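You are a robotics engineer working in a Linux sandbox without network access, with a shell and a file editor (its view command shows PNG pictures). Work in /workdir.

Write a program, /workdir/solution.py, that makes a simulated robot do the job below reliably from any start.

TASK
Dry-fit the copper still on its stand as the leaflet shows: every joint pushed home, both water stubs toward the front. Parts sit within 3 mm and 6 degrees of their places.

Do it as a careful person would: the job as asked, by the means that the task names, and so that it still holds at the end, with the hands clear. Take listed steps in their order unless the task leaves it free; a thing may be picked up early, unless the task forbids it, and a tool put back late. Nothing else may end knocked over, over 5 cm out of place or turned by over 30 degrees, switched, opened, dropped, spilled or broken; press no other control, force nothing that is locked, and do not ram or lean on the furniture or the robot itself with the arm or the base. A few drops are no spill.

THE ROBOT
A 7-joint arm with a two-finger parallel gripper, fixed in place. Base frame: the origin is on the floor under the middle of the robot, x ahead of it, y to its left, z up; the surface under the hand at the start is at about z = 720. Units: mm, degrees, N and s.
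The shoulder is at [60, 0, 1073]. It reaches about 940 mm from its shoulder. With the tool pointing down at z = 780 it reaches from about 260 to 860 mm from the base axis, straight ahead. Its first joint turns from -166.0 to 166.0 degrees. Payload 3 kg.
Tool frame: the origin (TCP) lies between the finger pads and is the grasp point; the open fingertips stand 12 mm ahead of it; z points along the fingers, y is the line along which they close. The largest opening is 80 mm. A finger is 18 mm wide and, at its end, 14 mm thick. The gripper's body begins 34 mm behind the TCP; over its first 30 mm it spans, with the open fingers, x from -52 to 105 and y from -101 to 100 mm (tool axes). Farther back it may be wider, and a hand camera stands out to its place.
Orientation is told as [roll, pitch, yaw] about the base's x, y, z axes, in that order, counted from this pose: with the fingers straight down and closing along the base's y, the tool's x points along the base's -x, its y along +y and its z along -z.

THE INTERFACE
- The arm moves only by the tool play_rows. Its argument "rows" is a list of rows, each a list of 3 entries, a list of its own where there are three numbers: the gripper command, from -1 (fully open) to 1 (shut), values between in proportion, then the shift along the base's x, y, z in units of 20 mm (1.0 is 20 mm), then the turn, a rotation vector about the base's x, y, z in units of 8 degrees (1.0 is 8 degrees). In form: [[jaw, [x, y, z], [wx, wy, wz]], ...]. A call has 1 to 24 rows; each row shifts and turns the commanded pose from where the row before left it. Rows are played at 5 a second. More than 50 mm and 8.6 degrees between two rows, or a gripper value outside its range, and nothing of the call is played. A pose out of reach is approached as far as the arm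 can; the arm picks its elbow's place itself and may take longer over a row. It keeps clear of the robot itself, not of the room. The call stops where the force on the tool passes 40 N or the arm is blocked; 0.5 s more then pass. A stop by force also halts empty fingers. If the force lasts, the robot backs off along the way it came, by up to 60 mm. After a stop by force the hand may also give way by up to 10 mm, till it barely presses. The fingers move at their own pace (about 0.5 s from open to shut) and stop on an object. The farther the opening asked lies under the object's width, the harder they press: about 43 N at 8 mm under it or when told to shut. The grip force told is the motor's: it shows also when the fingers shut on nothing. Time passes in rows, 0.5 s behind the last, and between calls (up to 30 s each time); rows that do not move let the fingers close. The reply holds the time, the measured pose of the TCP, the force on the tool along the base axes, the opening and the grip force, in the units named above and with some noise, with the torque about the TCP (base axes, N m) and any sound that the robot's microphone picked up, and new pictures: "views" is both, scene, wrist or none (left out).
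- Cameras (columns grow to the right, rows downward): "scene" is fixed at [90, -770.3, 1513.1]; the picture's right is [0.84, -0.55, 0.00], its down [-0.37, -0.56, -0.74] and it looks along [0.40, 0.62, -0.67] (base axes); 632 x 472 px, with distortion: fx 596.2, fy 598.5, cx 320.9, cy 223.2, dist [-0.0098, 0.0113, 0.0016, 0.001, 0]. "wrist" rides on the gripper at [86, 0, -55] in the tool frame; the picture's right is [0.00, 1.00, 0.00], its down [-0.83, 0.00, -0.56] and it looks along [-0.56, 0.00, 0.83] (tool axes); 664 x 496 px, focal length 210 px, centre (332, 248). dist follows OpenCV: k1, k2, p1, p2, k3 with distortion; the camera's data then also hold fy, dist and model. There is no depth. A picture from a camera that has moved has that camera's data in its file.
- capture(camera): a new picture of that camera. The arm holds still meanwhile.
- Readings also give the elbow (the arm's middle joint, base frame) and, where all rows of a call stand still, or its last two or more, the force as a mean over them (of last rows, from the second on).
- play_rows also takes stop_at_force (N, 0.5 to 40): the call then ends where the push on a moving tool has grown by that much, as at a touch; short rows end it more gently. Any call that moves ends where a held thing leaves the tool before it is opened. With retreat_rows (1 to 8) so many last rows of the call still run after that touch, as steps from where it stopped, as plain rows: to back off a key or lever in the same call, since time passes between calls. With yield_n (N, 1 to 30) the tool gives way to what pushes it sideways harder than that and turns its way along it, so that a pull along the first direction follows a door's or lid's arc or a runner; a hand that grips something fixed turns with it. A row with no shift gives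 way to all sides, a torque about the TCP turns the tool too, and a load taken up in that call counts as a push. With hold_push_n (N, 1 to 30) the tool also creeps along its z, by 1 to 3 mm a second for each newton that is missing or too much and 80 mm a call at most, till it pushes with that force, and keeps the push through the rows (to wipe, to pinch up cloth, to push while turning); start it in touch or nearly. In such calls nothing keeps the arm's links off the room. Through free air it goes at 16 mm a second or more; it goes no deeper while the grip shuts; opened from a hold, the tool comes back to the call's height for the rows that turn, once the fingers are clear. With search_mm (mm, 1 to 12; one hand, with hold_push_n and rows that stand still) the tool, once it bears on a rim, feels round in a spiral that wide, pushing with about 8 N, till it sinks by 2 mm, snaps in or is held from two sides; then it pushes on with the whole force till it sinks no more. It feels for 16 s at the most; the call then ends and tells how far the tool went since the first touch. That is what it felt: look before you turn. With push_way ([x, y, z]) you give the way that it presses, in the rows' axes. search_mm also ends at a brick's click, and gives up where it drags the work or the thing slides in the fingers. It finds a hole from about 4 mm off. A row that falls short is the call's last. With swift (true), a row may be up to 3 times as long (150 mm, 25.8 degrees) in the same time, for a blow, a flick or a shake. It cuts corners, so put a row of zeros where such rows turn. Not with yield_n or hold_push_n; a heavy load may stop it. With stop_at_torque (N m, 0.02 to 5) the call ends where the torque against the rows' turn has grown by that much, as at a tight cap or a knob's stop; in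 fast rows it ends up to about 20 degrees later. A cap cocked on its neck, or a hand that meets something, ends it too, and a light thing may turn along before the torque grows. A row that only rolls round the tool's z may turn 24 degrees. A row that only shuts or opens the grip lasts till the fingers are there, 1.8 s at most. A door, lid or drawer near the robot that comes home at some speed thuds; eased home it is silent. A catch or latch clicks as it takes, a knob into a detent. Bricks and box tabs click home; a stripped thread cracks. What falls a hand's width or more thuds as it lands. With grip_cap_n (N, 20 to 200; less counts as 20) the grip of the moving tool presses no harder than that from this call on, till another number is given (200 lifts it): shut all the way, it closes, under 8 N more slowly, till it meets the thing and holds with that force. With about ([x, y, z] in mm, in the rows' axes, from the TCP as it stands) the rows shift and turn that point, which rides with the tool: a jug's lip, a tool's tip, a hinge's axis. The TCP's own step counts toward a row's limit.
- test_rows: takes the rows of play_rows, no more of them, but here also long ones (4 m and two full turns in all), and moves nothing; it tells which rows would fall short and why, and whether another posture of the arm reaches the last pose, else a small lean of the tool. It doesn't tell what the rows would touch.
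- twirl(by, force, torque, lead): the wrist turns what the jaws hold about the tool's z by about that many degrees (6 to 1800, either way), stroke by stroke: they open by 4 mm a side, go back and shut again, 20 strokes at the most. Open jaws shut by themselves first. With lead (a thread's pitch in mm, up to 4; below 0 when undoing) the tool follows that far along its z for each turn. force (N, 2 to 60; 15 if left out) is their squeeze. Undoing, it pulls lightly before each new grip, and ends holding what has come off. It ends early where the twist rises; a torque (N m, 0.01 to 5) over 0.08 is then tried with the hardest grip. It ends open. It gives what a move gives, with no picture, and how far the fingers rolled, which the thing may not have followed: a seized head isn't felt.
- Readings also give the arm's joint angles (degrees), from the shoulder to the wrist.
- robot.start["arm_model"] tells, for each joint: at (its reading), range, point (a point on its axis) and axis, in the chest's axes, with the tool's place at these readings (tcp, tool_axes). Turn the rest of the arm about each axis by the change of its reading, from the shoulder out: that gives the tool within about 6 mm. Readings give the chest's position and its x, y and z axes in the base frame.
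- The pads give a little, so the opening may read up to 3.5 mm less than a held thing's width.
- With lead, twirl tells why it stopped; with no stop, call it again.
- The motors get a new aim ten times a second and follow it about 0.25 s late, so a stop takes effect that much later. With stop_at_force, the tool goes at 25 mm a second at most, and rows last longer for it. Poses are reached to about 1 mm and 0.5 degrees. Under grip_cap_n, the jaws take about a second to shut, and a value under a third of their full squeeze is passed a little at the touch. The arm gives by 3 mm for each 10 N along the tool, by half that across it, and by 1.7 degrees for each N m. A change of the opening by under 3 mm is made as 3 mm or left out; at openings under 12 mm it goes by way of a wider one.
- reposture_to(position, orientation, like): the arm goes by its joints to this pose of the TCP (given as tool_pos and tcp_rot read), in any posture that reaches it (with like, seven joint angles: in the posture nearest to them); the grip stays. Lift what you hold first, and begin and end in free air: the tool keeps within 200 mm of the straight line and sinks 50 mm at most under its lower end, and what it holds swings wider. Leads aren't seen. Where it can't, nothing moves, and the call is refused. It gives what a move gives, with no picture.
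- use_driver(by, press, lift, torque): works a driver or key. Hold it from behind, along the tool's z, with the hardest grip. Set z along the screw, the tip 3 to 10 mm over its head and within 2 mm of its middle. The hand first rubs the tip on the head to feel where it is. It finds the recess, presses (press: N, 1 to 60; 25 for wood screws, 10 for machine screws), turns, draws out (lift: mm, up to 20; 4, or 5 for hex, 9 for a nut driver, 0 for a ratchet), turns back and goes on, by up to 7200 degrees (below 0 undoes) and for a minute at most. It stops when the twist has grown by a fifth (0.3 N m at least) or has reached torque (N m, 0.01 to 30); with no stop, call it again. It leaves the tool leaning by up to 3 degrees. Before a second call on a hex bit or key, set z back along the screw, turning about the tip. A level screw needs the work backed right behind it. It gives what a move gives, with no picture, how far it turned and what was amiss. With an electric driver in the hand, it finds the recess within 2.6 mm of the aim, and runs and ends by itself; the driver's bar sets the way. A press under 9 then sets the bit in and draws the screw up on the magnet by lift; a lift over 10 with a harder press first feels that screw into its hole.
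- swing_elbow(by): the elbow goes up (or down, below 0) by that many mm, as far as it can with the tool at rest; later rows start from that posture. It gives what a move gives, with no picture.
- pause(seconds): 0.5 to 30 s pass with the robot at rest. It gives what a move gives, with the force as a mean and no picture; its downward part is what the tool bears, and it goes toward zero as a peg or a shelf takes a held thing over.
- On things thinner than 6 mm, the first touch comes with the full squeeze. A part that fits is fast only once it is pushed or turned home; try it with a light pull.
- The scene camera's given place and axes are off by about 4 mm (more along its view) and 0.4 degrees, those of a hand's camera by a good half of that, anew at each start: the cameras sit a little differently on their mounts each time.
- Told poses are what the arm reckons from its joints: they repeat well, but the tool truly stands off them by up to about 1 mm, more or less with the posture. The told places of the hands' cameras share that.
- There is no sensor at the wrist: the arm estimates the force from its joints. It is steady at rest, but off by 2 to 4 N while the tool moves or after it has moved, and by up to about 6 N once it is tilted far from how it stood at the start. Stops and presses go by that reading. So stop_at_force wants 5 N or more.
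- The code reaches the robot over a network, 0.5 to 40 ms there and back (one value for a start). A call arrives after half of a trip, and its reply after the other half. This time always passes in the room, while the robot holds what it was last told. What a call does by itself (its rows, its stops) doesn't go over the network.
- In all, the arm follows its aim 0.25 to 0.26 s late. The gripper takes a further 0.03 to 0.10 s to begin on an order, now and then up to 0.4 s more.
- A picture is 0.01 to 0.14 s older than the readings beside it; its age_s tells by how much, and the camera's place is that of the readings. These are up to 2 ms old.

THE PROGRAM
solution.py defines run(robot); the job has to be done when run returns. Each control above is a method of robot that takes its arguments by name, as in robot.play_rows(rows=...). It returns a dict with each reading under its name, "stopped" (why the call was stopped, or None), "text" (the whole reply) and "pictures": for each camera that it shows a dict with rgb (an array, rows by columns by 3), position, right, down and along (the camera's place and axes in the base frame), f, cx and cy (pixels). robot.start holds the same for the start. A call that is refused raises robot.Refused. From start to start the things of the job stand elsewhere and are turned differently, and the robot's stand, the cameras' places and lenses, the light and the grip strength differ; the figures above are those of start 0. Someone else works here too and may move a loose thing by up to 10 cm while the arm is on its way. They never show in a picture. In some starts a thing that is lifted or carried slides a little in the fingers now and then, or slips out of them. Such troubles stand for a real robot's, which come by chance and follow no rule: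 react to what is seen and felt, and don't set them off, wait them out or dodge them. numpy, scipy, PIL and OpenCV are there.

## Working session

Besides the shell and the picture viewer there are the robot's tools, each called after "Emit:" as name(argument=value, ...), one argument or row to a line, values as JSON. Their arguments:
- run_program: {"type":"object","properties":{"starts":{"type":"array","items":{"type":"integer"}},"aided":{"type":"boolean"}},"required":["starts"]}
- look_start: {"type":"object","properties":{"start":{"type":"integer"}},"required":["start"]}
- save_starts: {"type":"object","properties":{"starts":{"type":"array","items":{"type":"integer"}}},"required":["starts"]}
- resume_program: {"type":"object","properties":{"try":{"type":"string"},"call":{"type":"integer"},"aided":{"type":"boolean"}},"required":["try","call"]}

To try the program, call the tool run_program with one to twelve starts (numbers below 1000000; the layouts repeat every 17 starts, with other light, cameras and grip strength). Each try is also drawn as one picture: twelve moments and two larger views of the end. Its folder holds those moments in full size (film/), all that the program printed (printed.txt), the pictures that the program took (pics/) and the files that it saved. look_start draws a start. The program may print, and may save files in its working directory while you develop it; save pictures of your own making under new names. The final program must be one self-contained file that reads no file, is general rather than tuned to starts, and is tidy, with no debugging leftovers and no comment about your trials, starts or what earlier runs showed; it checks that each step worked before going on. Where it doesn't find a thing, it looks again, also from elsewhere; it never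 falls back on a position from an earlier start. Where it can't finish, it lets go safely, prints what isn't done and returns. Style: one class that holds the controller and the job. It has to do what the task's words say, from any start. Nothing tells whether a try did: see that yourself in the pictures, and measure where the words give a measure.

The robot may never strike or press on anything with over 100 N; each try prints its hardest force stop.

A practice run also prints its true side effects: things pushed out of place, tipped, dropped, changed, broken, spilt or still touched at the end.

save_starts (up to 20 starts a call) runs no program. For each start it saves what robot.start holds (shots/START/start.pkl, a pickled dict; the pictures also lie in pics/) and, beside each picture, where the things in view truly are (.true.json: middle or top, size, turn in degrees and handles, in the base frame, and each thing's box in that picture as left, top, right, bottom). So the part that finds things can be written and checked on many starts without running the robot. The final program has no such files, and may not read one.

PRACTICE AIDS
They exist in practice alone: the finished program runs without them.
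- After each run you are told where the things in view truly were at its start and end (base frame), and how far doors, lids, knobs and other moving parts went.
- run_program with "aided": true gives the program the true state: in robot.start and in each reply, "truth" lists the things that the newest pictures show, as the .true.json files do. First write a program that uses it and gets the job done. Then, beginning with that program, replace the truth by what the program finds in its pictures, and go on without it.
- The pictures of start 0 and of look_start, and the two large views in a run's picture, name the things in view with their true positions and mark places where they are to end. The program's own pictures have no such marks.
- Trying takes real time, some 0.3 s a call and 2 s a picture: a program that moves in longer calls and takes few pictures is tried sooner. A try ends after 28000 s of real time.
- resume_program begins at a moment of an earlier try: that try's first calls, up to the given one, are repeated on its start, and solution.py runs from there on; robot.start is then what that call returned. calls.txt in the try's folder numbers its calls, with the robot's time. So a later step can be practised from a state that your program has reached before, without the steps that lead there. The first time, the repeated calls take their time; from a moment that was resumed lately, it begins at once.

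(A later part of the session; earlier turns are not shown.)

```bash
cd /workdir; ls; wc -l dev/src/*
```

```text
__pycache__
dev
pics
runs
shots
solution.py
start0
   301 dev/src/00_head.py
   357 dev/src/10_arm.py
   238 dev/src/20_see.py
    76 dev/src/30_kit.py
   244 dev/src/35_parts.py
   189 dev/src/40_plan.py
   412 dev/src/50_handle.py
   302 dev/src/60_job.py
  2119 total
```

```bash
cd /workdir; cat dev/src/00_head.py dev/src/10_arm.py
```

```text
"""Dry-fits the copper table still on its stand, in the order of the leaflet.

The wrist camera is calibrated on the stand, and every part is found and measured by fitting its
outline to the pictures. Grasps and paths are planned against a model of the arm and the table.
Lengths are in mm, angles in degrees; a pose is a 4 x 4 matrix in the robot's base frame.
"""
from collections import Counter
from functools import cache
from itertools import product
from types import SimpleNamespace as Record
from warnings import catch_warnings, simplefilter

import cv2
import numpy as np
from numpy.linalg import inv, norm
from scipy.spatial import cKDTree
from scipy.spatial.transform import Rotation

X, Y, Z = np.eye(3)


def shift(vector):
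    """The pose that only shifts."""
    pose = np.eye(4)
    pose[:3, 3] = vector
    return pose


def turn(axis, degrees=1.0, about=(0, 0, 0)):
    """The pose that turns by axis * degrees about a point."""
    pose = np.eye(4)
    pose[:3, :3] = Rotation.from_rotvec(np.asarray(axis, float) * degrees, degrees=True).as_matrix()
    pose[:3, 3] = about - pose[:3, :3] @ about
    return pose


def apply(pose, points):
    return np.asarray(points, float) @ pose[:3, :3].T + pose[:3, 3]


def difference(a, b):
    """The shift and the rotation vector that lead from pose a to pose b."""
    return b[:3, 3] - a[:3, 3], Rotation.from_matrix(b[:3, :3] @ a[:3, :3].T).as_rotvec(degrees=True)


def moved(pose, step, spin):
    """The pose shifted by step and turned about its own origin by the rotation vector spin."""
    return shift(step) @ turn(spin, about=pose[:3, 3]) @ pose


def between(a, b, share):
    step, spin = difference(a, b)
    return moved(a, step * share, spin * share)


def angle(a, b):
    return np.degrees(np.arctan2(norm(np.cross(a, b)), np.dot(a, b)))


def aligning(a, b, about):
    """The least turn about a point that takes direction a to direction b."""
    axis = np.cross(a, b)
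    return turn(axis / (norm(axis) + 1e-12), angle(a, b), about)


def bearing(vector):
    return np.degrees(np.arctan2(vector[1], vector[0]))


def wrap(degrees):
    return (degrees + 180) % 360 - 180


def spun_like(pose, model):
    """The pose turned about its own z axis as far as the model is."""
    return pose @ turn(Z, bearing((inv(pose) @ model)[:3, 0]))


def lathe(profile, bores=(0, 0), smooth=(), frame=np.eye(4)):
    """A turned shell: its (radius, height) corners, its end bores and the corners that show no edge."""
    return Record(profile=np.array(profile, float), bores=bores, smooth=smooth, frame=frame)


def tube(radius, length, bore):
    return lathe([(radius, 0), (radius, length)], (bore, bore))


def skin(lathes, grow=0.0, spacing=5):
    """Points spread over turned shells, `grow` mm outside their surface."""
    points = []
    for shell in lathes:
        profile = shell.profile + (grow, 0)
        profile[[0, -1], 1] += -grow, grow
        for a, b in zip(profile, profile[1:]):
            for radius, height in np.linspace(a, b, int(norm(b - a) / spacing) + 2):
                around = np.linspace(0, 2 * np.pi, 4 * int(1.6 * radius / spacing + 2), endpoint=False)
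                ring = np.c_[radius * np.cos(around), radius * np.sin(around), 0 * around + height]
                points.append(apply(shell.frame, ring))
    return np.vstack(points)


def shape(*lathes, boxes=()):
    """A body made of turned shells and boxes."""
    return Record(lathes=lathes, boxes=np.array(boxes, float).reshape(-1, 2, 3), points=skin(lathes))


# The parts, each with its origin in the middle of its foot.
ALONG_X = turn(Y, 90)
BRANCH = shift((0, 0, 29)) @ ALONG_X
SHAPES = {
    "boiler": shape(lathe([(59.8, 0), (59.8, 85.4)], (0, 58.65))),
    "cone": shape(lathe([(61.2, 0), (61.2, 9.3), (57, 9.3), (30.2, 45.9), (26.2, 46), (26.2, 58.5)],
                        (60, 24.75), smooth=(4,))),
    "collar": shape(tube(28.6, 26.6, 27.35)),
    "cap": shape(lathe([(26, 0), (26, 11), (30, 11.1), (30, 12.3), (22.5, 12.3), (22.5, 27.3)],
                       (24.8, 21.3), smooth=(1, 2, 4))),
    "column": shape(tube(20.5, 80.3, 19.2)),
    "reducer": shape(lathe([(22.15, 0), (22.15, 31.4), (10.7, 49), (9.05, 50.7), (9.05, 68)],
                           (20.8, 7.75), smooth=(2,))),
    "stub": shape(tube(7.9, 46, 6.9)),
    "pipe": shape(tube(7.85, 273.9, 6.9)),
    "jacket": shape(tube(11, 120, 10.15)),
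    "tee": shape(lathe([(12.35, 0), (12.35, 40), (8.95, 44), (8.95, 57.7)], (11.15, 7.95), smooth=(1, 2)),
                 lathe([(8.95, 11), (8.95, 26.7)], (0, 7.9), smooth=(0,), frame=BRANCH)),
    "swan neck": shape(
        lathe([(9, -66), (9, -50), (7.8, -49.9), (7.8, 49.9), (9, 50), (9, 66)], smooth=(0, 2, 3, 5),
              frame=shift((0, 0, 27.1)) @ ALONG_X),
        *[lathe([(9.1, 0), (9.1, 16)], (7.9, 0), smooth=(1,), frame=shift((x, 0, 0))) for x in (-75, 75)],
        *[lathe([(8, -8), (8, 8)], smooth=(0, 1), frame=shift((73 * side, 0, 24.5)) @ turn(Y, -45 * side))
          for side in (-1, 1)]),
}

RIVETS = np.array([(60.2, 0, height) for height in (18, 35, 52, 69)])
PIPE_TOP = shape(lathe([(7.85, 220), (7.85, 273.9)], (0, 6.9), smooth=(0,)))

KIT = ("boiler", "cone", "collar", "cap", "column", "reducer", "stub", "pipe", "tee", "stub", "jacket", "tee", "stub",
       "swan neck")
SEARCH_ORDER = ("boiler", "cone", "swan neck", "cap", "reducer", "collar", "column", "pipe", "jacket", "stub", "tee")
FOUND, SURE = 1.15, 1.55  # scores of a part in the overview
CLOSE_BLURS = (5, 3, 1.6, 0.9, 0.6)  # pixels, from the first round of a fit to the last
GONE, SEEN, CLEAR = 0.25, 0.36, 0.55  # shares of an outline that the pictures confirm

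# How each part can rest, and the steps in which it is tried turned about the vertical.
UPRIGHT, LYING, UPSIDE_DOWN = np.eye(4), turn(X, 90), turn(X, 180)
RESTS = {
    "boiler": [(UPRIGHT, [0]), (turn(X, 9), range(0, 360, 45)), (LYING, range(0, 360, 20))],
    "cone": [(UPRIGHT, [0]), (turn(X, 9), range(0, 360, 45)), (turn(X, 125.4), range(0, 360, 20))],
    "collar": [(UPRIGHT, [0]), (LYING, range(0, 180, 15))],
    "cap": [(UPRIGHT, [0]), (UPSIDE_DOWN, [0]), (turn(X, 70), range(0, 360, 20)), (turn(X, 116.6), range(0, 360, 20))],
    "column": [(UPRIGHT, [0]), (LYING, range(0, 180, 10))],
    "reducer": [(UPRIGHT, [0]), (LYING, range(0, 360, 15)), (turn(X, 109.7), range(0, 360, 15))],
    "stub": [(UPRIGHT, [0]), (LYING, range(0, 180, 15))],
    "pipe": [(UPRIGHT, [0]), (LYING, range(0, 180, 3))],
    "jacket": [(UPRIGHT, [0]), (LYING, range(0, 180, 6))],
    "tee": [(UPRIGHT, range(0, 360, 20)), (UPSIDE_DOWN, range(0, 360, 20))] + [
        (LYING @ turn(Z, roll), range(0, 360, 15)) for roll in (-10, 35, 70, 110, 145, 190)],
    "swan neck": [(UPRIGHT, range(0, 180, 5)), (turn(Y, 4.6), range(0, 360, 5)), (turn(X, 100), range(0, 360, 5))],
}
ON_ITS_SIDE = {"boiler": [], "cone": [turn(X, 125.4)], "cap": [turn(X, 70), turn(X, 116.6)],
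               "tee": [LYING @ turn(Z, -8), LYING @ turn(Z, 188)], "swan neck": [turn(X, 100)]}
KEYED = ("tee", "swan neck")
REVERSIBLE = ("collar", "column", "stub", "pipe", "jacket")

# Where each part can be gripped, the best place first: the place on the part and the width there.
HOLDS = {
    "boiler": [(shift((0, 59.2, 73)), 1.2)],
    "cone": [(shift(60 * Z), 52.4)],
    "collar": [(shift(19 * Z), 57.2)],
    "cap": [(shift(26 * Z), 45)],
    "column": [(shift(66 * Z), 41), (shift(55 * Z), 41)],
    "reducer": [(shift(64 * Z), 18.1), (shift(22 * Z), 44.3)],
    "stub": [(shift(height * Z), 15.8) for height in (38, 31, 23, 25, 21)],
    "pipe": [(shift(height * Z), 15.7) for height in (260, 130, 160)],
    "jacket": [(shift(height * Z), 22) for height in (95, 75, 110, 60)],
    "tee": [(shift(height * Z), 24.6 if height < 40 else 17.9) for height in (33, 9, 5, 56, 53)],
    "swan neck": [(shift((x, 0, 27.1)), 15.6) for x in (0, -25, 25)],
}
MAKESHIFT_HOLDS = {  # good enough to move a part out of a tight spot
    "cone": [(shift((0, 60.6, -3)), 1.2)],
    "collar": [(shift((0, 28, 19)), 1.2), (shift(13.3 * Z) @ LYING, 26.6)],
    "cap": [(shift(11.7 * Z), 60)],
    "column": [(shift(40 * Z), 41), (shift(76 * Z), 41)],
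    "pipe": [(shift(height * Z), 15.7) for height in (195, 230)],
    "swan neck": [(shift((57, 0, 27.1)), 18), (shift((75, 0, 6)) @ turn(Z, 90), 18.2), (shift((69, 0, 18)) @ LYING, 36)],
}


def template(body, count=120):
    """Points just inside a body and points in the air round it."""
    inside, outside = skin(body.lathes, -2, 3), skin(body.lathes, 7, 4)
    outside = outside[cKDTree(body.points).query(outside)[0] > 6]
    return [np.random.default_rng(0).permutation(points)[:count] for points in (inside, outside)]


TEMPLATES = {kind: template(body) for kind, body in SHAPES.items()}
SHOULDERS = {"tee": (lathe([(12.35, 42), (8.95, 47)]),)}  # slopes that would squeeze a part out of the fingers
PART_CLOUDS = {kind: cKDTree(skin(body.lathes + SHOULDERS.get(kind, ()), spacing=3)) for kind, body in SHAPES.items()}
TILTS = (0, 15, 30, 45, 52, 58, 65, 72, 80, 90, 100, 108, 112, 122, 128, 135, 150, 165, 180)
ROLLS = {"swan neck": (0, -25, 25, -90, 90, -100, 100)}
SHORTS = {"swan neck": (0, 4, 8, 10)}  # how far the TCP may stay back from the place of a hold
HOVER, SHOVE, LIFTS = 50, 90, {"pipe": 70, "jacket": 55}

# The kit's frame lies on the board under the middle of the stand; x runs from the boiler to the
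# condenser and y to the back.
BOILER_AT, SOCKET_AT = np.array([-55.0, 0, 0]), np.array([95.0, 0, 0])
BOARD, PLATE = ((-420, -185, -12), (420, 115, 0)), ((-140, -75, 0), (140, 75, 10))
TABLE_LEVEL, WALL_AT, FRONT_ROW = -12, 430, 140
SOCKET = shape(lathe([(14, 10), (14, 80.4)], (0, 9.05), frame=shift(SOCKET_AT)))
STAND = shape(*SOCKET.lathes, boxes=[PLATE, BOARD])
PINS = shape(*[lathe([(5, 10), (5, 14), (2, 21.5)], smooth=(0, 1),
                     frame=shift(BOILER_AT) @ turn(Z, way) @ shift(65.4 * X)) for way in (30, 150, 270)])
PEGS = [skin([lathe([(radius, 0), (radius, height), (0.1, height + 0.1)], frame=shift((x, y, 0)))])
        for x, y, radius, height in ((215, 70, 19, 14), (-215, -120, 20, 12), (290, -10, 10, 16), (370, -5, 6.5, 12),
                                     (210, -10, 7, 14), (295, 75, 6.5, 50), (370, 75, 9.5, 30), (-75, -140, 7, 8),
                                     (75, -140, 7, 8))]
CRADLES, CRADLE_LEVEL = np.array([(240, -100, 0), (310, -100, 0)], float), 8
CHOCKS = np.array([at + (x, side * y, z) for at in CRADLES for x, side, y, z in
                   product((-11.5, -8.5, 8.5, 11.5), (-1, 1), (11, 14, 17), (2, 5, 8, 11, 14))])
FITTINGS = np.vstack([SOCKET.points, PINS.points, *PEGS, CHOCKS])
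SPACE_CORNER, SPACE_CELLS, CELL = np.array([-612, -300, TABLE_LEVEL]), (408, 240, 50), 3

# The leaflet's steps: the part, the earlier steps whose parts it goes onto (none: the stand), its place
# on the first of them, and how far before its seat it has to get past a rim.
TO_FRONT = turn(Z, -90)
BOILER, RISER, PIPE, LOWER_TEE, LOWER_STUB, JACKET, UPPER_TEE, UPPER_STUB, SWAN_NECK = 0, *range(6, 14)
THREADED, WATER_STUBS = (LOWER_TEE, JACKET, UPPER_TEE), (LOWER_STUB, UPPER_STUB)
FACING = {BOILER: 3.5, LOWER_TEE: 12, UPPER_TEE: 12, LOWER_STUB: 3.5, UPPER_STUB: 3.5}  # degrees off the front
STEPS = [Record(name=name, kind=kind, bases=bases, place=place, gates=gates) for name, kind, bases, place, gates in (
    ("boiler", "boiler", (), shift(BOILER_AT + 10 * Z) @ TO_FRONT, (12,)),
    ("vapour cone", "cone", (0,), shift(77 * Z), (8.4,)),
    ("collar", "collar", (1,), shift(46 * Z), (12.5,)),
    ("cap", "cap", (2,), shift(15.2 * Z), (11.4,)),
    ("column tube", "column", (3,), shift(12 * Z), (15.3,)),
    ("reducer", "reducer", (4,), shift(52.7 * Z), (27.6,)),
    ("riser stub", "stub", (5,), shift(55.7 * Z), (12.3,)),
    ("condenser pipe", "pipe", (), shift(SOCKET_AT + 40.3 * Z), (40.1,)),
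    ("lower tee", "tee", (PIPE,), shift(97.8 * Z) @ TO_FRONT @ UPSIDE_DOWN, (233.8,)),
    ("lower water stub", "stub", (LOWER_TEE,), BRANCH @ shift(15 * Z), (11.7,)),
    ("water jacket", "jacket", (PIPE, LOWER_TEE), shift(78.8 * Z), (195.1, 19)),
    ("upper tee", "tee", (PIPE, JACKET), shift(179.8 * Z) @ TO_FRONT, (94.1, 19)),
    ("upper water stub", "stub", (UPPER_TEE,), BRANCH @ shift(15 * Z), (11.7,)),
    ("swan neck", "swan neck", (RISER, PIPE), shift((75, 0, 33)), (13,)))]
SURVEY, CHECK, ATTEMPTS = -1, len(STEPS), 30
SWAN_ENDS, SWAN_TUBE = np.array([-75 * X, 75 * X]), 27.1 * Z
HOPS = sorted(((i + j / 2, j * 0.866) for i, j in product(range(-4, 5), repeat=2) if abs(i + j) < 5), key=norm)

# The arm: modified Denavit-Hartenberg rows (a, d, alpha, sign and offset of the reading).
LINKS = ((0, 0, 0, 1, 0), (0, 0, -90, 1, 0), (0, 316, 90, 1, 0), (82.5, 0, 90, -1, 0),
         (-82.5, 384, -90, 1, 0), (0, 0, 90, -1, 180), (88, 0, 90, 1, 0))
FLANGE = shift((0, 0, 207)) @ turn(Z, 180)
JOINT_RANGE = np.array([(-145, 145), (-85, 85), (-145, 145), (38, 166), (-145, 145), (-20, 140), (-191, 101)], float)
EASY_POSTURE = np.array([0, 0, 0, 115, 0, 65, -45.0])
FOLDED = 213  # the elbow's reading less the shoulder's, with the hand drawn in to the robot's foot
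ARM_BALLS = np.array([  # link, centre and radius
    (2, 0, 0, -150, 62), (2, 0, 0, -80, 62), (2, 82, 60, 0, 60), (3, 0, 0, 0, 60), (3, 0, 0, 60, 60),
    (3, -82, 70, 0, 62), (4, 0, 0, -250, 62), (4, 0, 20, -200, 60), (4, 0, 70, -150, 42), (4, 0, 85, -100, 38),
    (4, 0, 90, -50, 40), (4, 0, 80, 0, 54), (4, 0, 35, 0, 56), (5, 0, 0, 8, 56), (5, 45, 5, 0, 52),
    (5, 88, 38, 0, 48), (5, 88, 5, 0, 48), (5, 88, -25, 0, 48)], float)
FOOT_AND_MAST = skin([  # from the shoulder
    lathe([(105, -340), (100, -200), (75, -150), (75, -40)]),
    lathe([(25, -340), (25, 440), (60, 460), (60, 530)], frame=shift((-215, 165, 0)))], spacing=14)
HAND_BOXES = np.array([
    ((-21, -102, -104), (21, 102, -35)), ((-53, -19, -88), (-20, 19, -46)), ((-32, -32, -112), (32, 32, -70)),
    ((-30, -92, -150), (30, 104, -104)), ((-44, -22, -165), (44, 22, -110)), ((-36, -36, -165), (36, 36, -110)),
    ((20, -9, -104), (55, 9, -78)), ((55, -9, -92), (80, 9, -66)), ((74, -14, -87), (108, 14, -52))], float)
FINGER_BOXES = np.array([
    ((-9, 0, -9), (9, 14, 12)), ((-10, 6, -20), (10, 22, -9)), ((-11, 9, -36), (11, 27, -20))], float)
BOX_CORNERS = np.array(list(product((False, True), repeat=3)))
FINGERS_DOWN = turn(Y, 180)
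CAMERA_MOUNT = shift((85.5, 0, -55)) @ turn(Y, -34.23) @ turn(Z, 90)
SIGHT_LINE = turn(Y, -57)
SLIDING, SWINGING = (6, 0.2, 6, 0.05, 0.05, 0.05), (6, 0.3, 6, 0.5, 4, 0.5)  # how a part may move between the pads


class Setback(Exception):
    """A step did not work out."""


class StillBuilder:
    """The controller and the job."""

    def __init__(self, robot):
        self.robot = robot
        self.reading = robot.start
        self.aim = self.tool
        self.opening = 80.0
        model = robot.start["arm_model"]
        self.shoulder = np.add(robot.start["chest position"], model["point"][0])
        self.mount = CAMERA_MOUNT
        self.kit = None
< truncated lines 291-361 >
...r swing in (-50, 50)]
            found += list(np.compress(*self.solve(swung, pose, 10)[::-1], axis=0))
        different = []
        for joints in sorted(found, key=self.awkwardness):
            if all(abs(joints - other).max() > 15 for other in different):
                different.append(joints)
        return different[:5]

    def awkwardness(self, joints):
        off = (joints - JOINT_RANGE.mean(1)) / np.ptp(JOINT_RANGE, axis=1) * 2
        return (off ** 6).sum() + (joints[2] / 90) ** 2 + abs(joints - self.joints).max() / 150

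    def follow(self, joints, poses):
        """The postures that the arm passes along these poses, or None where it cannot."""
        passed = []
        for pose in poses:
            (joints,), (ok,) = self.solve(joints, pose)
            if not ok:
                return None
            passed.append(joints)
        return np.array(passed)

    @staticmethod
    def line(*corners, spacing=20):
        """Poses along straight lines through the corners."""
        poses = [corners[0]]
        for a, b in zip(corners, corners[1:]):
            step, spin = difference(a, b)
            count = int(max(norm(step), 3 * norm(spin)) / spacing) + 1
            poses += [between(a, b, (i + 1) / count) for i in range(count)]
        return poses

    # ---------------------------------------------------------------- room to move in

    def obstacles(self, without=()):
        """Points on all that stands on the table, and on the robot's own foot and mast."""
        clouds = [FOOT_AND_MAST + self.shoulder, self.clutter]
        clouds += [] if self.kit is None else [apply(self.kit, FITTINGS)]
        clouds += [apply(part.pose, SHAPES[part.kind].points) for part in self.parts
                   if part is not self.held and not any(part is other for other in without)]
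        return cKDTree(np.vstack(clouds))

    def headroom(self, points):
        """How far points are from the table, the board, the stand's plate and the wall behind."""
        if not self.parts:
            return points[..., 2] - 1020
        local = apply(inv(self.kit), points)
        slabs = self.box_distance(local.reshape(-1, 3), STAND.boxes).reshape(local.shape[:-1])
        return np.minimum.reduce([slabs, local[..., 2] - TABLE_LEVEL, WALL_AT - local[..., 1]])

    @staticmethod
    def box_distance(points, boxes):
        outside = np.maximum(boxes[:, 0] - points[:, None], points[:, None] - boxes[:, 1])
        return (norm(np.maximum(outside, 0), axis=2) + np.minimum(outside.max(2), 0)).min(1)

    @staticmethod
    def finger_boxes(opening, shut_to=None):
        """The fingers at an opening, or the space that they sweep as they shut."""
        left = FINGER_BOXES + np.outer((opening if shut_to is None else shut_to, opening), Y / 2)
        return np.concatenate([left, np.sort(left * (1, -1, 1), axis=1)])

    def gap(self, pose, boxes, cloud, floor=True):
        """The least distance from boxes that ride on the tool to the obstacles (35 at most)."""
        points = apply(inv(pose), cloud.data)
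        for axis, (low, high) in enumerate(zip(boxes.min((0, 1)), boxes.max((0, 1)))):
            points = points[(points[:, axis] > low - 35) & (points[:, axis] < high + 35)]
        least = self.box_distance(points, boxes).min(initial=35)
        if floor:
            corners = np.where(BOX_CORNERS[:, None], boxes[:, 1], boxes[:, 0])
            least = min(least, self.headroom(apply(pose, corners)).min())
        return least

    def arm_balls(self, postures):
        """The centres of the balls that stand for the arm's links, for each posture."""
        frames = self.link_frames(postures)[:, ARM_BALLS[:, 0].astype(int)]
        return (frames[..., :3, :3] @ ARM_BALLS[:, 1:4, None])[..., 0] + frames[..., :3, 3]

    def apart(self, a, b):
        """How far the arm's links in two postures are from each other."""
        return norm(np.subtract(*self.arm_balls([a, b])), axis=1).max()

    def arm_gap(self, postures, cloud):
        """The least distance from the arm's links to the obstacles, or from folding up, for each posture."""
        centres, postures = self.arm_balls(postures), np.atleast_2d(postures)
        distance = np.minimum(cloud.query(centres, distance_upper_bound=130)[0], self.headroom(centres))
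        return np.minimum((distance - ARM_BALLS[:, 4]).min(1), 3 * (FOLDED + postures[:, 1] - postures[:, 3]))

    def all_gap(self, joints, cloud):
        """The least distance from the arm, the hand and what it holds to the obstacles."""
        pose = self.tool_at(joints)
        least = min(self.arm_gap(joints, cloud)[0], self.gap(pose, HAND_BOXES, cloud),
                    self.gap(pose, self.finger_boxes(self.reading["width"]), cloud))
        if self.held:
            points = apply(pose @ self.held.in_hand, SHAPES[self.held.kind].points[::3])
            least = min(least, cloud.query(points, distance_upper_bound=60)[0].min(), self.headroom(points).min())
        return least

    def is_free(self, poses, margin, cloud):
        """Whether the arm can follow straight lines through these poses, clear of everything."""
        passed = self.follow(self.joints, self.line(self.tool, *poses, spacing=15))
        if passed is None:
            return False
        margin = min(margin, self.all_gap(passed[0], cloud) - 1)
        return all(self.all_gap(joints, cloud) >= margin for joints in passed[::-1])

    @staticmethod
    def leg(a, b):
        """Postures along the joints' straight line from one posture to another."""
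        return np.linspace(a, b, int(abs(b - a).max() / 1.5) + 2)[1:]

    def detours(self, start, goal):
        """Lists of postures to pass on the way: raised over both ends, set aside, or with the arm drawn in."""
        top = max(self.tool_at(joints)[2, 3] for joints in (start, goal))
        tucked = np.array([0, -25, 0, 105, 0, 100, 0.0]) + (start + goal) / 2 * (1, 0, 0, 0, 0, 0, 1)
        asides = [(0, 0), (35, 0), (70, 0), (150, 0), *product([120], range(72, 360, 72))]

        def raised(joints, up, aside, way):
            pose = self.tool_at(joints)
            way += bearing(self.shoulder - pose[:3, 3])
            pose = shift(Z * (top + up - pose[2, 3]) + apply(turn(Z, way), aside * X)) @ pose
            (joints,), (ok,) = self.solve(joints, pose, 12)
            return joints if ok else self.solve(joints, pose, 16, relax=0.1)[0][0]

        detours = []
        for up in (0, 50, 110, 180, 260, 340):
            first, last = ([raised(joints, up, *aside) for aside in asides] for joints in (start, goal))
            detours += [*product(first, last), *[(a, tucked, b) for a, b in zip(first[:4], last)]]
        return detours

    def toll(self, stops):
        """What a way costs: its length and, with a part in the hand, its height and its nearness to the edge."""
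        places = self.link_frames(np.linspace(stops[:-1], stops[1:], 7, axis=1).reshape(-1, 7))[:, 7, :3, 3]
        toll = norm(np.diff(places, axis=0), axis=1).sum() + 2 * abs(np.diff(stops, axis=0)).max(1).sum()
        if self.held:
            toll += places[:, 2].max() + 6 * max(0, -FRONT_ROW - apply(inv(self.kit), places)[:, 1].min())
        return toll

    def route(self, goal, cloud):
        """Legs that lead from the present posture to the goal, well clear of everything."""
        start = self.joints
        ends = [(self.tool_at(joints)[:3, 3], self.all_gap(joints, cloud)) for joints in (start, goal)]

        @cache
        def is_clear(a, b, margin):
            leg = self.leg(np.array(a), np.array(b))
            for joints in np.vstack([leg[4::8], leg[::2]]):
                place = self.tool_at(joints)[:3, 3]
                if self.all_gap(joints, cloud) < min(margin, *[gap - 2 + 0.1 * norm(place - end) for end, gap in ends]):
                    return False
            return True

        def options():
            if not self.held:
                yield (start, goal), 30
            ways = [(start, *detour, goal) for detour in [(), *self.detours(start, goal)]]
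            priced = product([(self.toll(np.array(stops)), stops) for stops in ways], ((30, 0), (14, 500), (7, 5000)))
            for (_, stops), (margin, _) in sorted(priced, key=lambda option: option[0][0] + option[1][1]):
                yield stops, margin

        for stops, margin in options():
            pairs = [(a, b) for a, b in zip(stops, stops[1:]) if abs(b - a).max() > 0.2]
            if all(is_clear(tuple(a), tuple(b), margin) for a, b in pairs[:1] + pairs[:0:-1]):
                return [self.leg(a, b) for a, b in pairs]
        raise Setback("no clear way for the arm")

    # ---------------------------------------------------------------- motion

    @staticmethod
    def pose_of(position, angles):
        pose = shift(position)
        pose[:3, :3] = Rotation.from_euler("xyz", angles, degrees=True).as_matrix()
        return pose @ FINGERS_DOWN

    @staticmethod
    def told(pose):
        """A tool pose as the robot keeps it: position and angles in tenths."""
        with catch_warnings():
            simplefilter("ignore")
            angles = Rotation.from_matrix((pose @ FINGERS_DOWN)[:3, :3]).as_euler("xyz", degrees=True)
        return pose[:3, 3].round(1).tolist(), angles.round(1).tolist()

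    @property
    def tool(self):
        return self.pose_of(self.reading["tool_pos"], self.reading["tcp_rot"])

    @property
    def joints(self):
        return np.array(self.reading["joint angles"], float)

    def play(self, poses, rest=0, **options):
        """Moves through the poses, one a row. Tells whether the move ran to its end."""
        poses = list(poses)
        poses += [poses[-1] if poses else self.aim] * rest
        for first in range(0, len(poses), 24):
            batch = [self.pose_of(*self.told(pose)) for pose in [self.aim] + poses[first:first + 24]]
            steps = [difference(a, b) for a, b in zip(batch, batch[1:])]
            rows = [[1 - self.opening / 40, (step / 20).tolist(), (spin / 8).tolist()] for step, spin in steps]
            self.reading = self.robot.play_rows(rows=rows, **options)
            self.aim = batch[-1]
            if self.reading["stopped"]:
                self.aim = self.aim_after_stop(batch)
            if self.held and not self.is_holding():
                raise Setback(f"the {self.held.kind} slipped out of the fingers")
            if self.reading["stopped"]:
                return False
        return True

    def is_holding(self):
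        return self.reading["width"] > self.held.width / 2

    def aim_after_stop(self, batch):
        """The commanded pose after a stop: on the rows' line after a touch, else where the tool is."""
        if "row's line" not in self.reading["stopped"]:
            return self.tool
        poses = self.line(*batch, spacing=0.1)
        return min(poses, key=lambda pose: norm(pose[:3, 3] - self.reading["tool_pos"]))

    def paced(self, poses, pace):
        """Rows along a chain of poses: at most `pace` mm each, with a gentle start and end."""
        poses = [self.aim] + list(poses)
        steps = [difference(a, b) for a, b in zip(poses, poses[1:])]
        clock = np.cumsum([0] + [max(norm(step) / pace, norm(spin) / 7.5, 1e-6) for step, spin in steps])
        count = int(clock[-1] + (2 if pace > 12 and clock[-1] > 0.4 else 1))
        share = np.minimum(1, np.minimum(np.arange(1, count + 1), np.arange(count, 0, -1)) / (2 if pace > 12 else 1))
        marks = np.interp(np.cumsum(share) / share.sum() * clock[-1], clock, range(len(poses)))
        index = np.minimum(marks.astype(int), len(poses) - 2)
        return [between(poses[i], poses[i + 1], mark - i) for i, mark in zip(index, marks)]

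    def glide(self, *poses, pace=25, rest=0):
        """Moves along straight lines through free air."""
        if not self.play(self.paced(poses, pace), rest):
            raise Setback(self.reading["stopped"])

    def settle(self, pose, within=0.6):
        """Moves to a pose in free air and takes out what the arm stays off it."""
        self.glide(pose, pace=15, rest=1)
        for _ in range(3):
            step, spin = difference(self.tool, pose)
            if norm(step) < within and norm(spin) < within:
                break
            self.play([moved(self.aim, step, spin)], rest=1)
            if norm(step) > 1.3 or norm(spin) > 0.7:
                self.aim = pose

    def travel(self, goal):
        """Takes the arm to a posture; plans anew whenever the elbow has gone its own way."""
        cloud = self.obstacles()
        if not any(all(self.trace(leg, cloud) for leg in self.route(goal, cloud)) for _ in range(5)):
            raise Setback("the arm does not take the planned posture")
        if norm(difference(self.tool, self.aim)[0]) > 3:
            self.play([], rest=3)
            pose, self.aim = self.aim, self.tool
            self.glide(pose, rest=1)

    def trace(self, leg, cloud):
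        """Leads the arm along a leg, by rows where its elbow will follow; tells whether it kept to the leg."""
        while len(leg):
            poses = self.link_frames(leg)[:, 7]
            joints, count = self.joints, 0
            for wanted, pose in zip(leg, poses):
                (joints,), (ok,) = self.solve(joints, pose)
                if not ok or self.apart(joints, wanted) > 22:
                    break
                count += 1
            if count == len(leg) or count >= 20:
                count = count if count == len(leg) else count - 5
                self.glide(*poses[:count], pace=32 if self.held else 45)
                how = "glide"  #D
            else:
                count = min(len(leg), 24)
                least = min(6, *[self.all_gap(joints, cloud) - 2 for joints in (self.joints, leg[count - 1])])
                if any(self.all_gap(joints, cloud) < least for joints in self.leg(self.joints, leg[count - 1])[::2]):
                    self.say("CHORD blocked")  #D
                    return False
                self.reposture(leg[count - 1], poses[:count])
                how = "reposture"  #D
            if self.apart(self.joints, leg[count - 1]) > 45:
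                self.say("STRAYED", how, leg[count - 1].round(), self.joints.round())  #D
                return False
            leg = leg[count:]
        return True

    def reposture(self, joints, poses):
        """A short stretch by the joints, where the elbow has to go another way than it would."""
        position, angles = self.told(poses[-1])
        try:
            self.reading = self.robot.reposture_to(position=position, orientation=angles, like=joints.tolist())
        except self.robot.Refused:
            self.glide(*poses)
            return
        self.aim = poses[-1]
        if self.reading["stopped"]:
            self.aim = self.tool
            raise Setback(self.reading["stopped"])

    def set_fingers(self, opening):
        self.opening = float(np.clip(opening, 0, 80))
        self.play([], rest=1)
```

```bash
cd /workdir; cat dev/src/40_plan.py; cat /tmp/e2.py
```

```text
    # ---------------------------------------------------------------- planning grasps

    @staticmethod
    def rolled_up(pose):
        """A round part's pose, turned about its axis so that its x axis points as far up as it can."""
        return pose @ turn(Z, bearing(pose[2])) if abs(pose[2, 2]) < 0.7 else pose

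    @staticmethod
    def spins(kind, pose):
        """The turns about a part's axis at which a hold is tried."""
        start = round(bearing(pose[2])) if abs(pose[2, 2]) < 0.7 else 0
        return (0, 180) if kind == "swan neck" else range(start, start + 360, 15)

    @staticmethod
    def holds(kind, axes, makeshift=False):
        """The ways to hold a part whose axis has to point these ways in turn, with the least they cost."""
        places = enumerate(HOLDS[kind] + MAKESHIFT_HOLDS.get(kind, []) * makeshift)
        for (rank, (place, width)), roll, pitch, side in product(places, ROLLS.get(kind, [0]), TILTS, (-1, 1)):
            pose = place @ turn(X, roll) @ turn(Y, side * pitch)
            tilt = angle(pose[:3, 2], Z)
            leans = np.array([abs(angle(axis, Z) - tilt) for axis in axes])
            repeated = side > 0 and pitch % 180 == 0
            if repeated or (kind == "boiler" and pitch) or leans.max() >= (101 if kind in ROLLS else 95):
                continue
            shorts = SHORTS.get(kind, (0, 4, 8)) if 27 < tilt < 153 else [0]
            for short, (slack, risk) in product(shorts, ((22, 0), (8, 5))):
                cost = 0.15 * rank + (rank >= len(HOLDS[kind])) + short / 10 + risk
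                yield Record(cost=cost, least=cost + ((leans / 80) ** 2).sum(), width=width,
                             opening=min(80, width + slack), pose=pose @ FINGERS_DOWN @ shift(-short * Z))

    def crowding(self, poses, opening, cloud):
        """A cost for how close the hand comes to things at these poses; infinite where it would touch."""
        hand = fingers = 35
        for pose in poses:
            hand = min(hand, self.gap(pose, HAND_BOXES, cloud))
            fingers = min(fingers, self.gap(pose, self.finger_boxes(opening), cloud)) if hand > 5 else 0
            if fingers < 0.5:
                return np.inf
        return 4 * max(0, 1 - hand / 22) ** 2 + 2 * max(0, 1 - fingers / 6) ** 2 + 4 * (fingers < 1.5)

    def way(self, corners, hold, cloud):
        """A way of the hand through three poses, with the fingers shut at the second, and a first guess of its cost."""
        tool = corners[1]
        cost = self.crowding([tool], hold.opening, cloud) if tool[2, 2] < 0.2 else np.inf
        if np.isfinite(cost):
            sweep = self.gap(tool, self.finger_boxes(hold.opening, hold.width), cloud)
            cost += max(0, 1 - sweep / 3) ** 2 + 3 * (sweep < 1) if sweep > 0 else np.inf
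        handicap = (angle(tool[:3, 2], -Z) / 80) ** 2 + sum(norm(difference(tool, other)) < 25 for other in self.tried)
        return Record(cost=cost + handicap, handicap=handicap, corners=corners, opening=hold.opening, joints=None)

    def work_out(self, way, cloud):
        """Finds the best posture from which the arm follows a way, and the way's whole cost."""
        if way.joints is not None or not np.isfinite(way.cost):
            return
        path = self.line(*way.corners, spacing=25)
        crowding = max(way.cost, way.handicap + self.crowding(path, way.opening, cloud))
        way.cost = np.inf
        if np.isfinite(crowding) and all(map(self.in_reach, path)):
            for joints in self.postures(path[0]):
                passed = self.follow(joints, path)
                room = 0 if passed is None else self.arm_gap(passed, cloud).min()
                if room > 3:
                    cost = crowding + 0.4 * max(map(self.awkwardness, passed))
                    cost += 3 * max(0, 1 - room / 40) ** 2 + 4 * (room < 10)
                    if cost < way.cost:
                        way.cost, way.joints = cost, joints

    def clears_part(self, kind, grip, hold):
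        """Whether the hand can come in and shut on the part with its pads alone touching it."""
        own = PART_CLOUDS[kind]
        return (self.gap(grip, HAND_BOXES, own, False) > 4
                and self.gap(grip, self.finger_boxes(hold.width + 2), own, False) > 0
                and self.gap(grip @ shift(-20 * Z), self.finger_boxes(hold.opening), own, False) > 3)

    def ways_to_pick(self, kind, pose, hold, spins, cloud):
        ways = {}
        for spin in spins:
            grip = turn(Z, spin) @ hold.pose
            tool = pose @ grip
            way = self.way([tool @ shift(-HOVER * Z), tool, shift(LIFTS.get(kind, 35) * Z) @ tool], hold, cloud)
            if np.isfinite(way.cost) and self.clears_part(kind, grip, hold):
                ways[spin] = way
        return ways

    def ways_to_place(self, seat, hold, spins, cloud):
        tools = {spin: seat.pose @ turn(Z, spin) @ hold.pose for spin in spins}
        stand_off = shift(seat.out * (seat.gates[0] + 15))
        ways = {spin: self.way([stand_off @ tool, tool, tool @ shift(-HOVER * Z)], hold, cloud)
                for spin, tool in tools.items()}
        return {spin: way for spin, way in ways.items() if np.isfinite(way.cost)}

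    def best_pair(self, picks, places, surcharge, limit, cloud):
        """The cheapest pair of a way to pick and a way to place that costs less than the limit."""
        def cost(a, b):
            return picks[a].cost + places[b].cost + surcharge(b - a)

        best = None
        for least, a, b in sorted((cost(a, b), a, b) for a, b in product(picks, places)):
            if least + 0.8 >= limit:
                break
            for way in picks[a], places[b]:
                if cost(a, b) < limit:
                    self.work_out(way, cloud)
            if cost(a, b) < limit:
                best, limit = Record(cost=cost(a, b), pick=picks[a], place=places[b], spin=b - a), cost(a, b)
        return best

    def plan(self, part, seats, makeshift=False):
        """The cheapest way to take a part from where it is to one of some seats, or None."""
        cloud, best, limit = self.obstacles(without=[part]), None, 30 if makeshift else 14
        poses, axis = [part.pose], seats[0].pose[:3, 2]
        if part.kind in REVERSIBLE:
            poses.append(part.pose @ shift(SHAPES[part.kind].points[:, 2].max() * Z) @ UPSIDE_DOWN)
            poses = [self.rolled_up(pose) for pose in poses if pose[2, 2] > -0.7]
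        trials = [(hold, pose) for pose in poses for hold in self.holds(part.kind, (pose[:3, 2], axis), makeshift)]

        def surcharge(spin):
            return seats[0].keyed * (spin != 0) * (1.5 + abs(wrap(spin)) / 60)

        for hold, pose in sorted(trials, key=lambda trial: trial[0].least):
            if hold.least + 0.8 > limit:
                break
            spins = self.spins(part.kind, pose)
            picks = self.ways_to_pick(part.kind, pose, hold, spins, cloud)
            for seat in seats if picks else ():
                places = self.ways_to_place(seat, hold, spins, cloud)
                if pair := self.best_pair(picks, places, surcharge, limit - hold.cost, cloud):
                    best, limit = pair, pair.cost + hold.cost
                    best.cost, best.hold, best.pose, best.seat = limit, hold, pose, seat
                    break
        return best

    def plan_nudge(self, part, goal):
        """The cheapest way to grip a part where it is and turn or shift it a little, to the goal."""
        cloud, best, limit = self.obstacles(without=[part]), None, 12.0
        motion = goal @ inv(part.pose)
        for hold in sorted(self.holds(part.kind, [part.pose[:3, 2]]), key=lambda hold: hold.least):
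            if hold.least + 0.4 > limit:
                break
            for way in self.ways_to_pick(part.kind, part.pose, hold, self.spins(part.kind, part.pose), cloud).values():
                hover, tool, _ = way.corners
                way.corners = [hover, tool, motion @ tool, motion @ hover]
                if way.cost + hold.cost + 0.4 < limit:
                    self.work_out(way, cloud)
                    if way.cost + hold.cost < limit:
                        limit = way.cost + hold.cost
                        best = Record(cost=limit, hold=hold, pose=part.pose, pick=way)
        return best

    def plan_shove(self, part):
        """A way for the shut fingers to push a part out of a tight spot, or None."""
        cloud, whole, points = self.obstacles(without=[part]), self.obstacles(), self.surface(part)
        middle, shut, ways = points.mean(0), Record(width=0, opening=0), []
        for heading in range(0, 360, 20):
            frame = shift((*middle[:2], points[:, 2].min() + 15)) @ turn(Z, heading)
            ahead, local = frame[:3, 0], apply(inv(frame), points)
            swept = points + np.arange(10, SHOVE + 1, 10)[:, None, None] * ahead
            end = apply(inv(self.kit), middle + SHOVE * ahead)
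            if cloud.query(swept)[0].min() < 2 or self.headroom(swept).min() < -3 or not -190 < end[1] < 200:
                continue
            back = local[abs(local[:, 1]) < 15, 0].min(initial=0)
            for yaw, lean, far in product(range(0, 360, 30), (0, 25, 50, 70), (14, 24)):
                tool = frame @ shift((back - far) * X) @ turn(Z, yaw) @ turn(Y, lean) @ FINGERS_DOWN
                way = self.way([tool @ shift(-HOVER * Z), tool, shift((SHOVE + far - 10) * ahead) @ tool], shut, whole)
                way.handicap += 6 - min(cloud.query(middle + SHOVE * ahead + 60 * Z)[0], 150) / 25
                way.cost += way.handicap
                ways.append(way)
        for way in sorted(ways, key=lambda way: way.cost):
            self.work_out(way, cloud)
            if np.isfinite(way.cost):
                return way
        return None

    def free_seats(self, part, rest, above=0):
        """Places on the board where a part can be set down in a given way, the roomiest first."""
        cloud, points, seats = self.obstacles(without=[part]), SHAPES[part.kind].points[::5], []
        turned = apply(rest, SHAPES[part.kind].points)
        rest = shift(-np.r_[turned.mean(0)[:2], turned[:, 2].min()]) @ rest
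        yaws = range(0, 360, 45) if part.kind in KEYED or abs(rest[2, 2]) < 0.7 else [0]
        variety = np.random.default_rng(sum(self.tries.values()))
        for x, y, yaw in product(range(-375, 376, 50), range(-160, 101, 40), yaws):
            pose = shift((x, y, above)) @ turn(Z, yaw) @ rest
            if not self.support(apply(pose, points)).any():
                room = cloud.query(apply(self.kit @ pose, points), distance_upper_bound=80)[0].min(initial=80)
                distance = norm(apply(self.kit, (x, y, 0))[:2] - self.shoulder[:2])
                seat = Record(pose=self.kit @ pose, out=Z, gates=(25,), keyed=False)
                seats += [(abs(distance - 480) / 5 - room + variety.uniform(0, 15), seat)] * bool(room > 15)
        return [seat for _, seat in sorted(seats, key=lambda entry: entry[0])]
import sys; sys.path.insert(0,'/workdir/dev')
from util import *
import cProfile,pstats
b,at,S=shots('039'); at(12)
vars(b).update(pickle.loads(pickle.load(open('/workdir/runs/039_start211/state13.pkl','rb'))[1])); b.clutter=np.float64(b.clutter)
swan=[p for p in b.parts if p.kind=='swan neck'][0]
print((inv(b.kit)@swan.pose).round(2))
cloud=b.obstacles(without=[swan])
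t=time.time(); n=0; found=[]
for hold in b.holds('swan neck',[swan.pose[:3,2]],True):
    n+=1
    for spin,w in b.ways_to_pick('swan neck',swan.pose,hold,(0,180),cloud).items():
        c0=w.cost; b.work_out(w,cloud); found.append((w.cost,c0,hold.cost,hold.width,hold.opening,apply(inv(b.kit),w.corners[1][:3,3]).round(),(inv(b.kit)@w.corners[1])[:3,2].round(2)))
print(n,time.time()-t)
for f in sorted(found,key=lambda f:f[0]+f[2])[:14]: print(f)
t=time.time()
pr=cProfile.Profile(); pr.enable()
seat=b.seat(13)
for rest in [*b.rests(seat),inv(b.kit)@swan.pose]:
    p=b.plan(swan,b.free_seats(swan,rest)[:12:5],makeshift=True); print(p and (p.cost,p.hold.width),time.time()-t)
    if p: break
pr.disable(); pstats.Stats(pr).sort_stats('cumtime').print_stats(14)
if p:
    swan.in_hand=inv(p.pick.corners[1])@swan.pose; swan.width=p.hold.width; b.held=swan
    j=b.follow(p.pick.joints,b.line(*p.pick.corners))[-1]; b.reading=dict(b.reading,**{'joint angles':j,'width':swan.width})
    print('gap',b.all_gap(j,b.obstacles()))
    t=time.time()
    try: print([apply(inv(b.kit),b.tool_at(l[-1])[:3,3]) for l in b.route(p.place.joints,b.obstacles())])
    except Setback as e: print(e)
    print(time.time()-t)
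```

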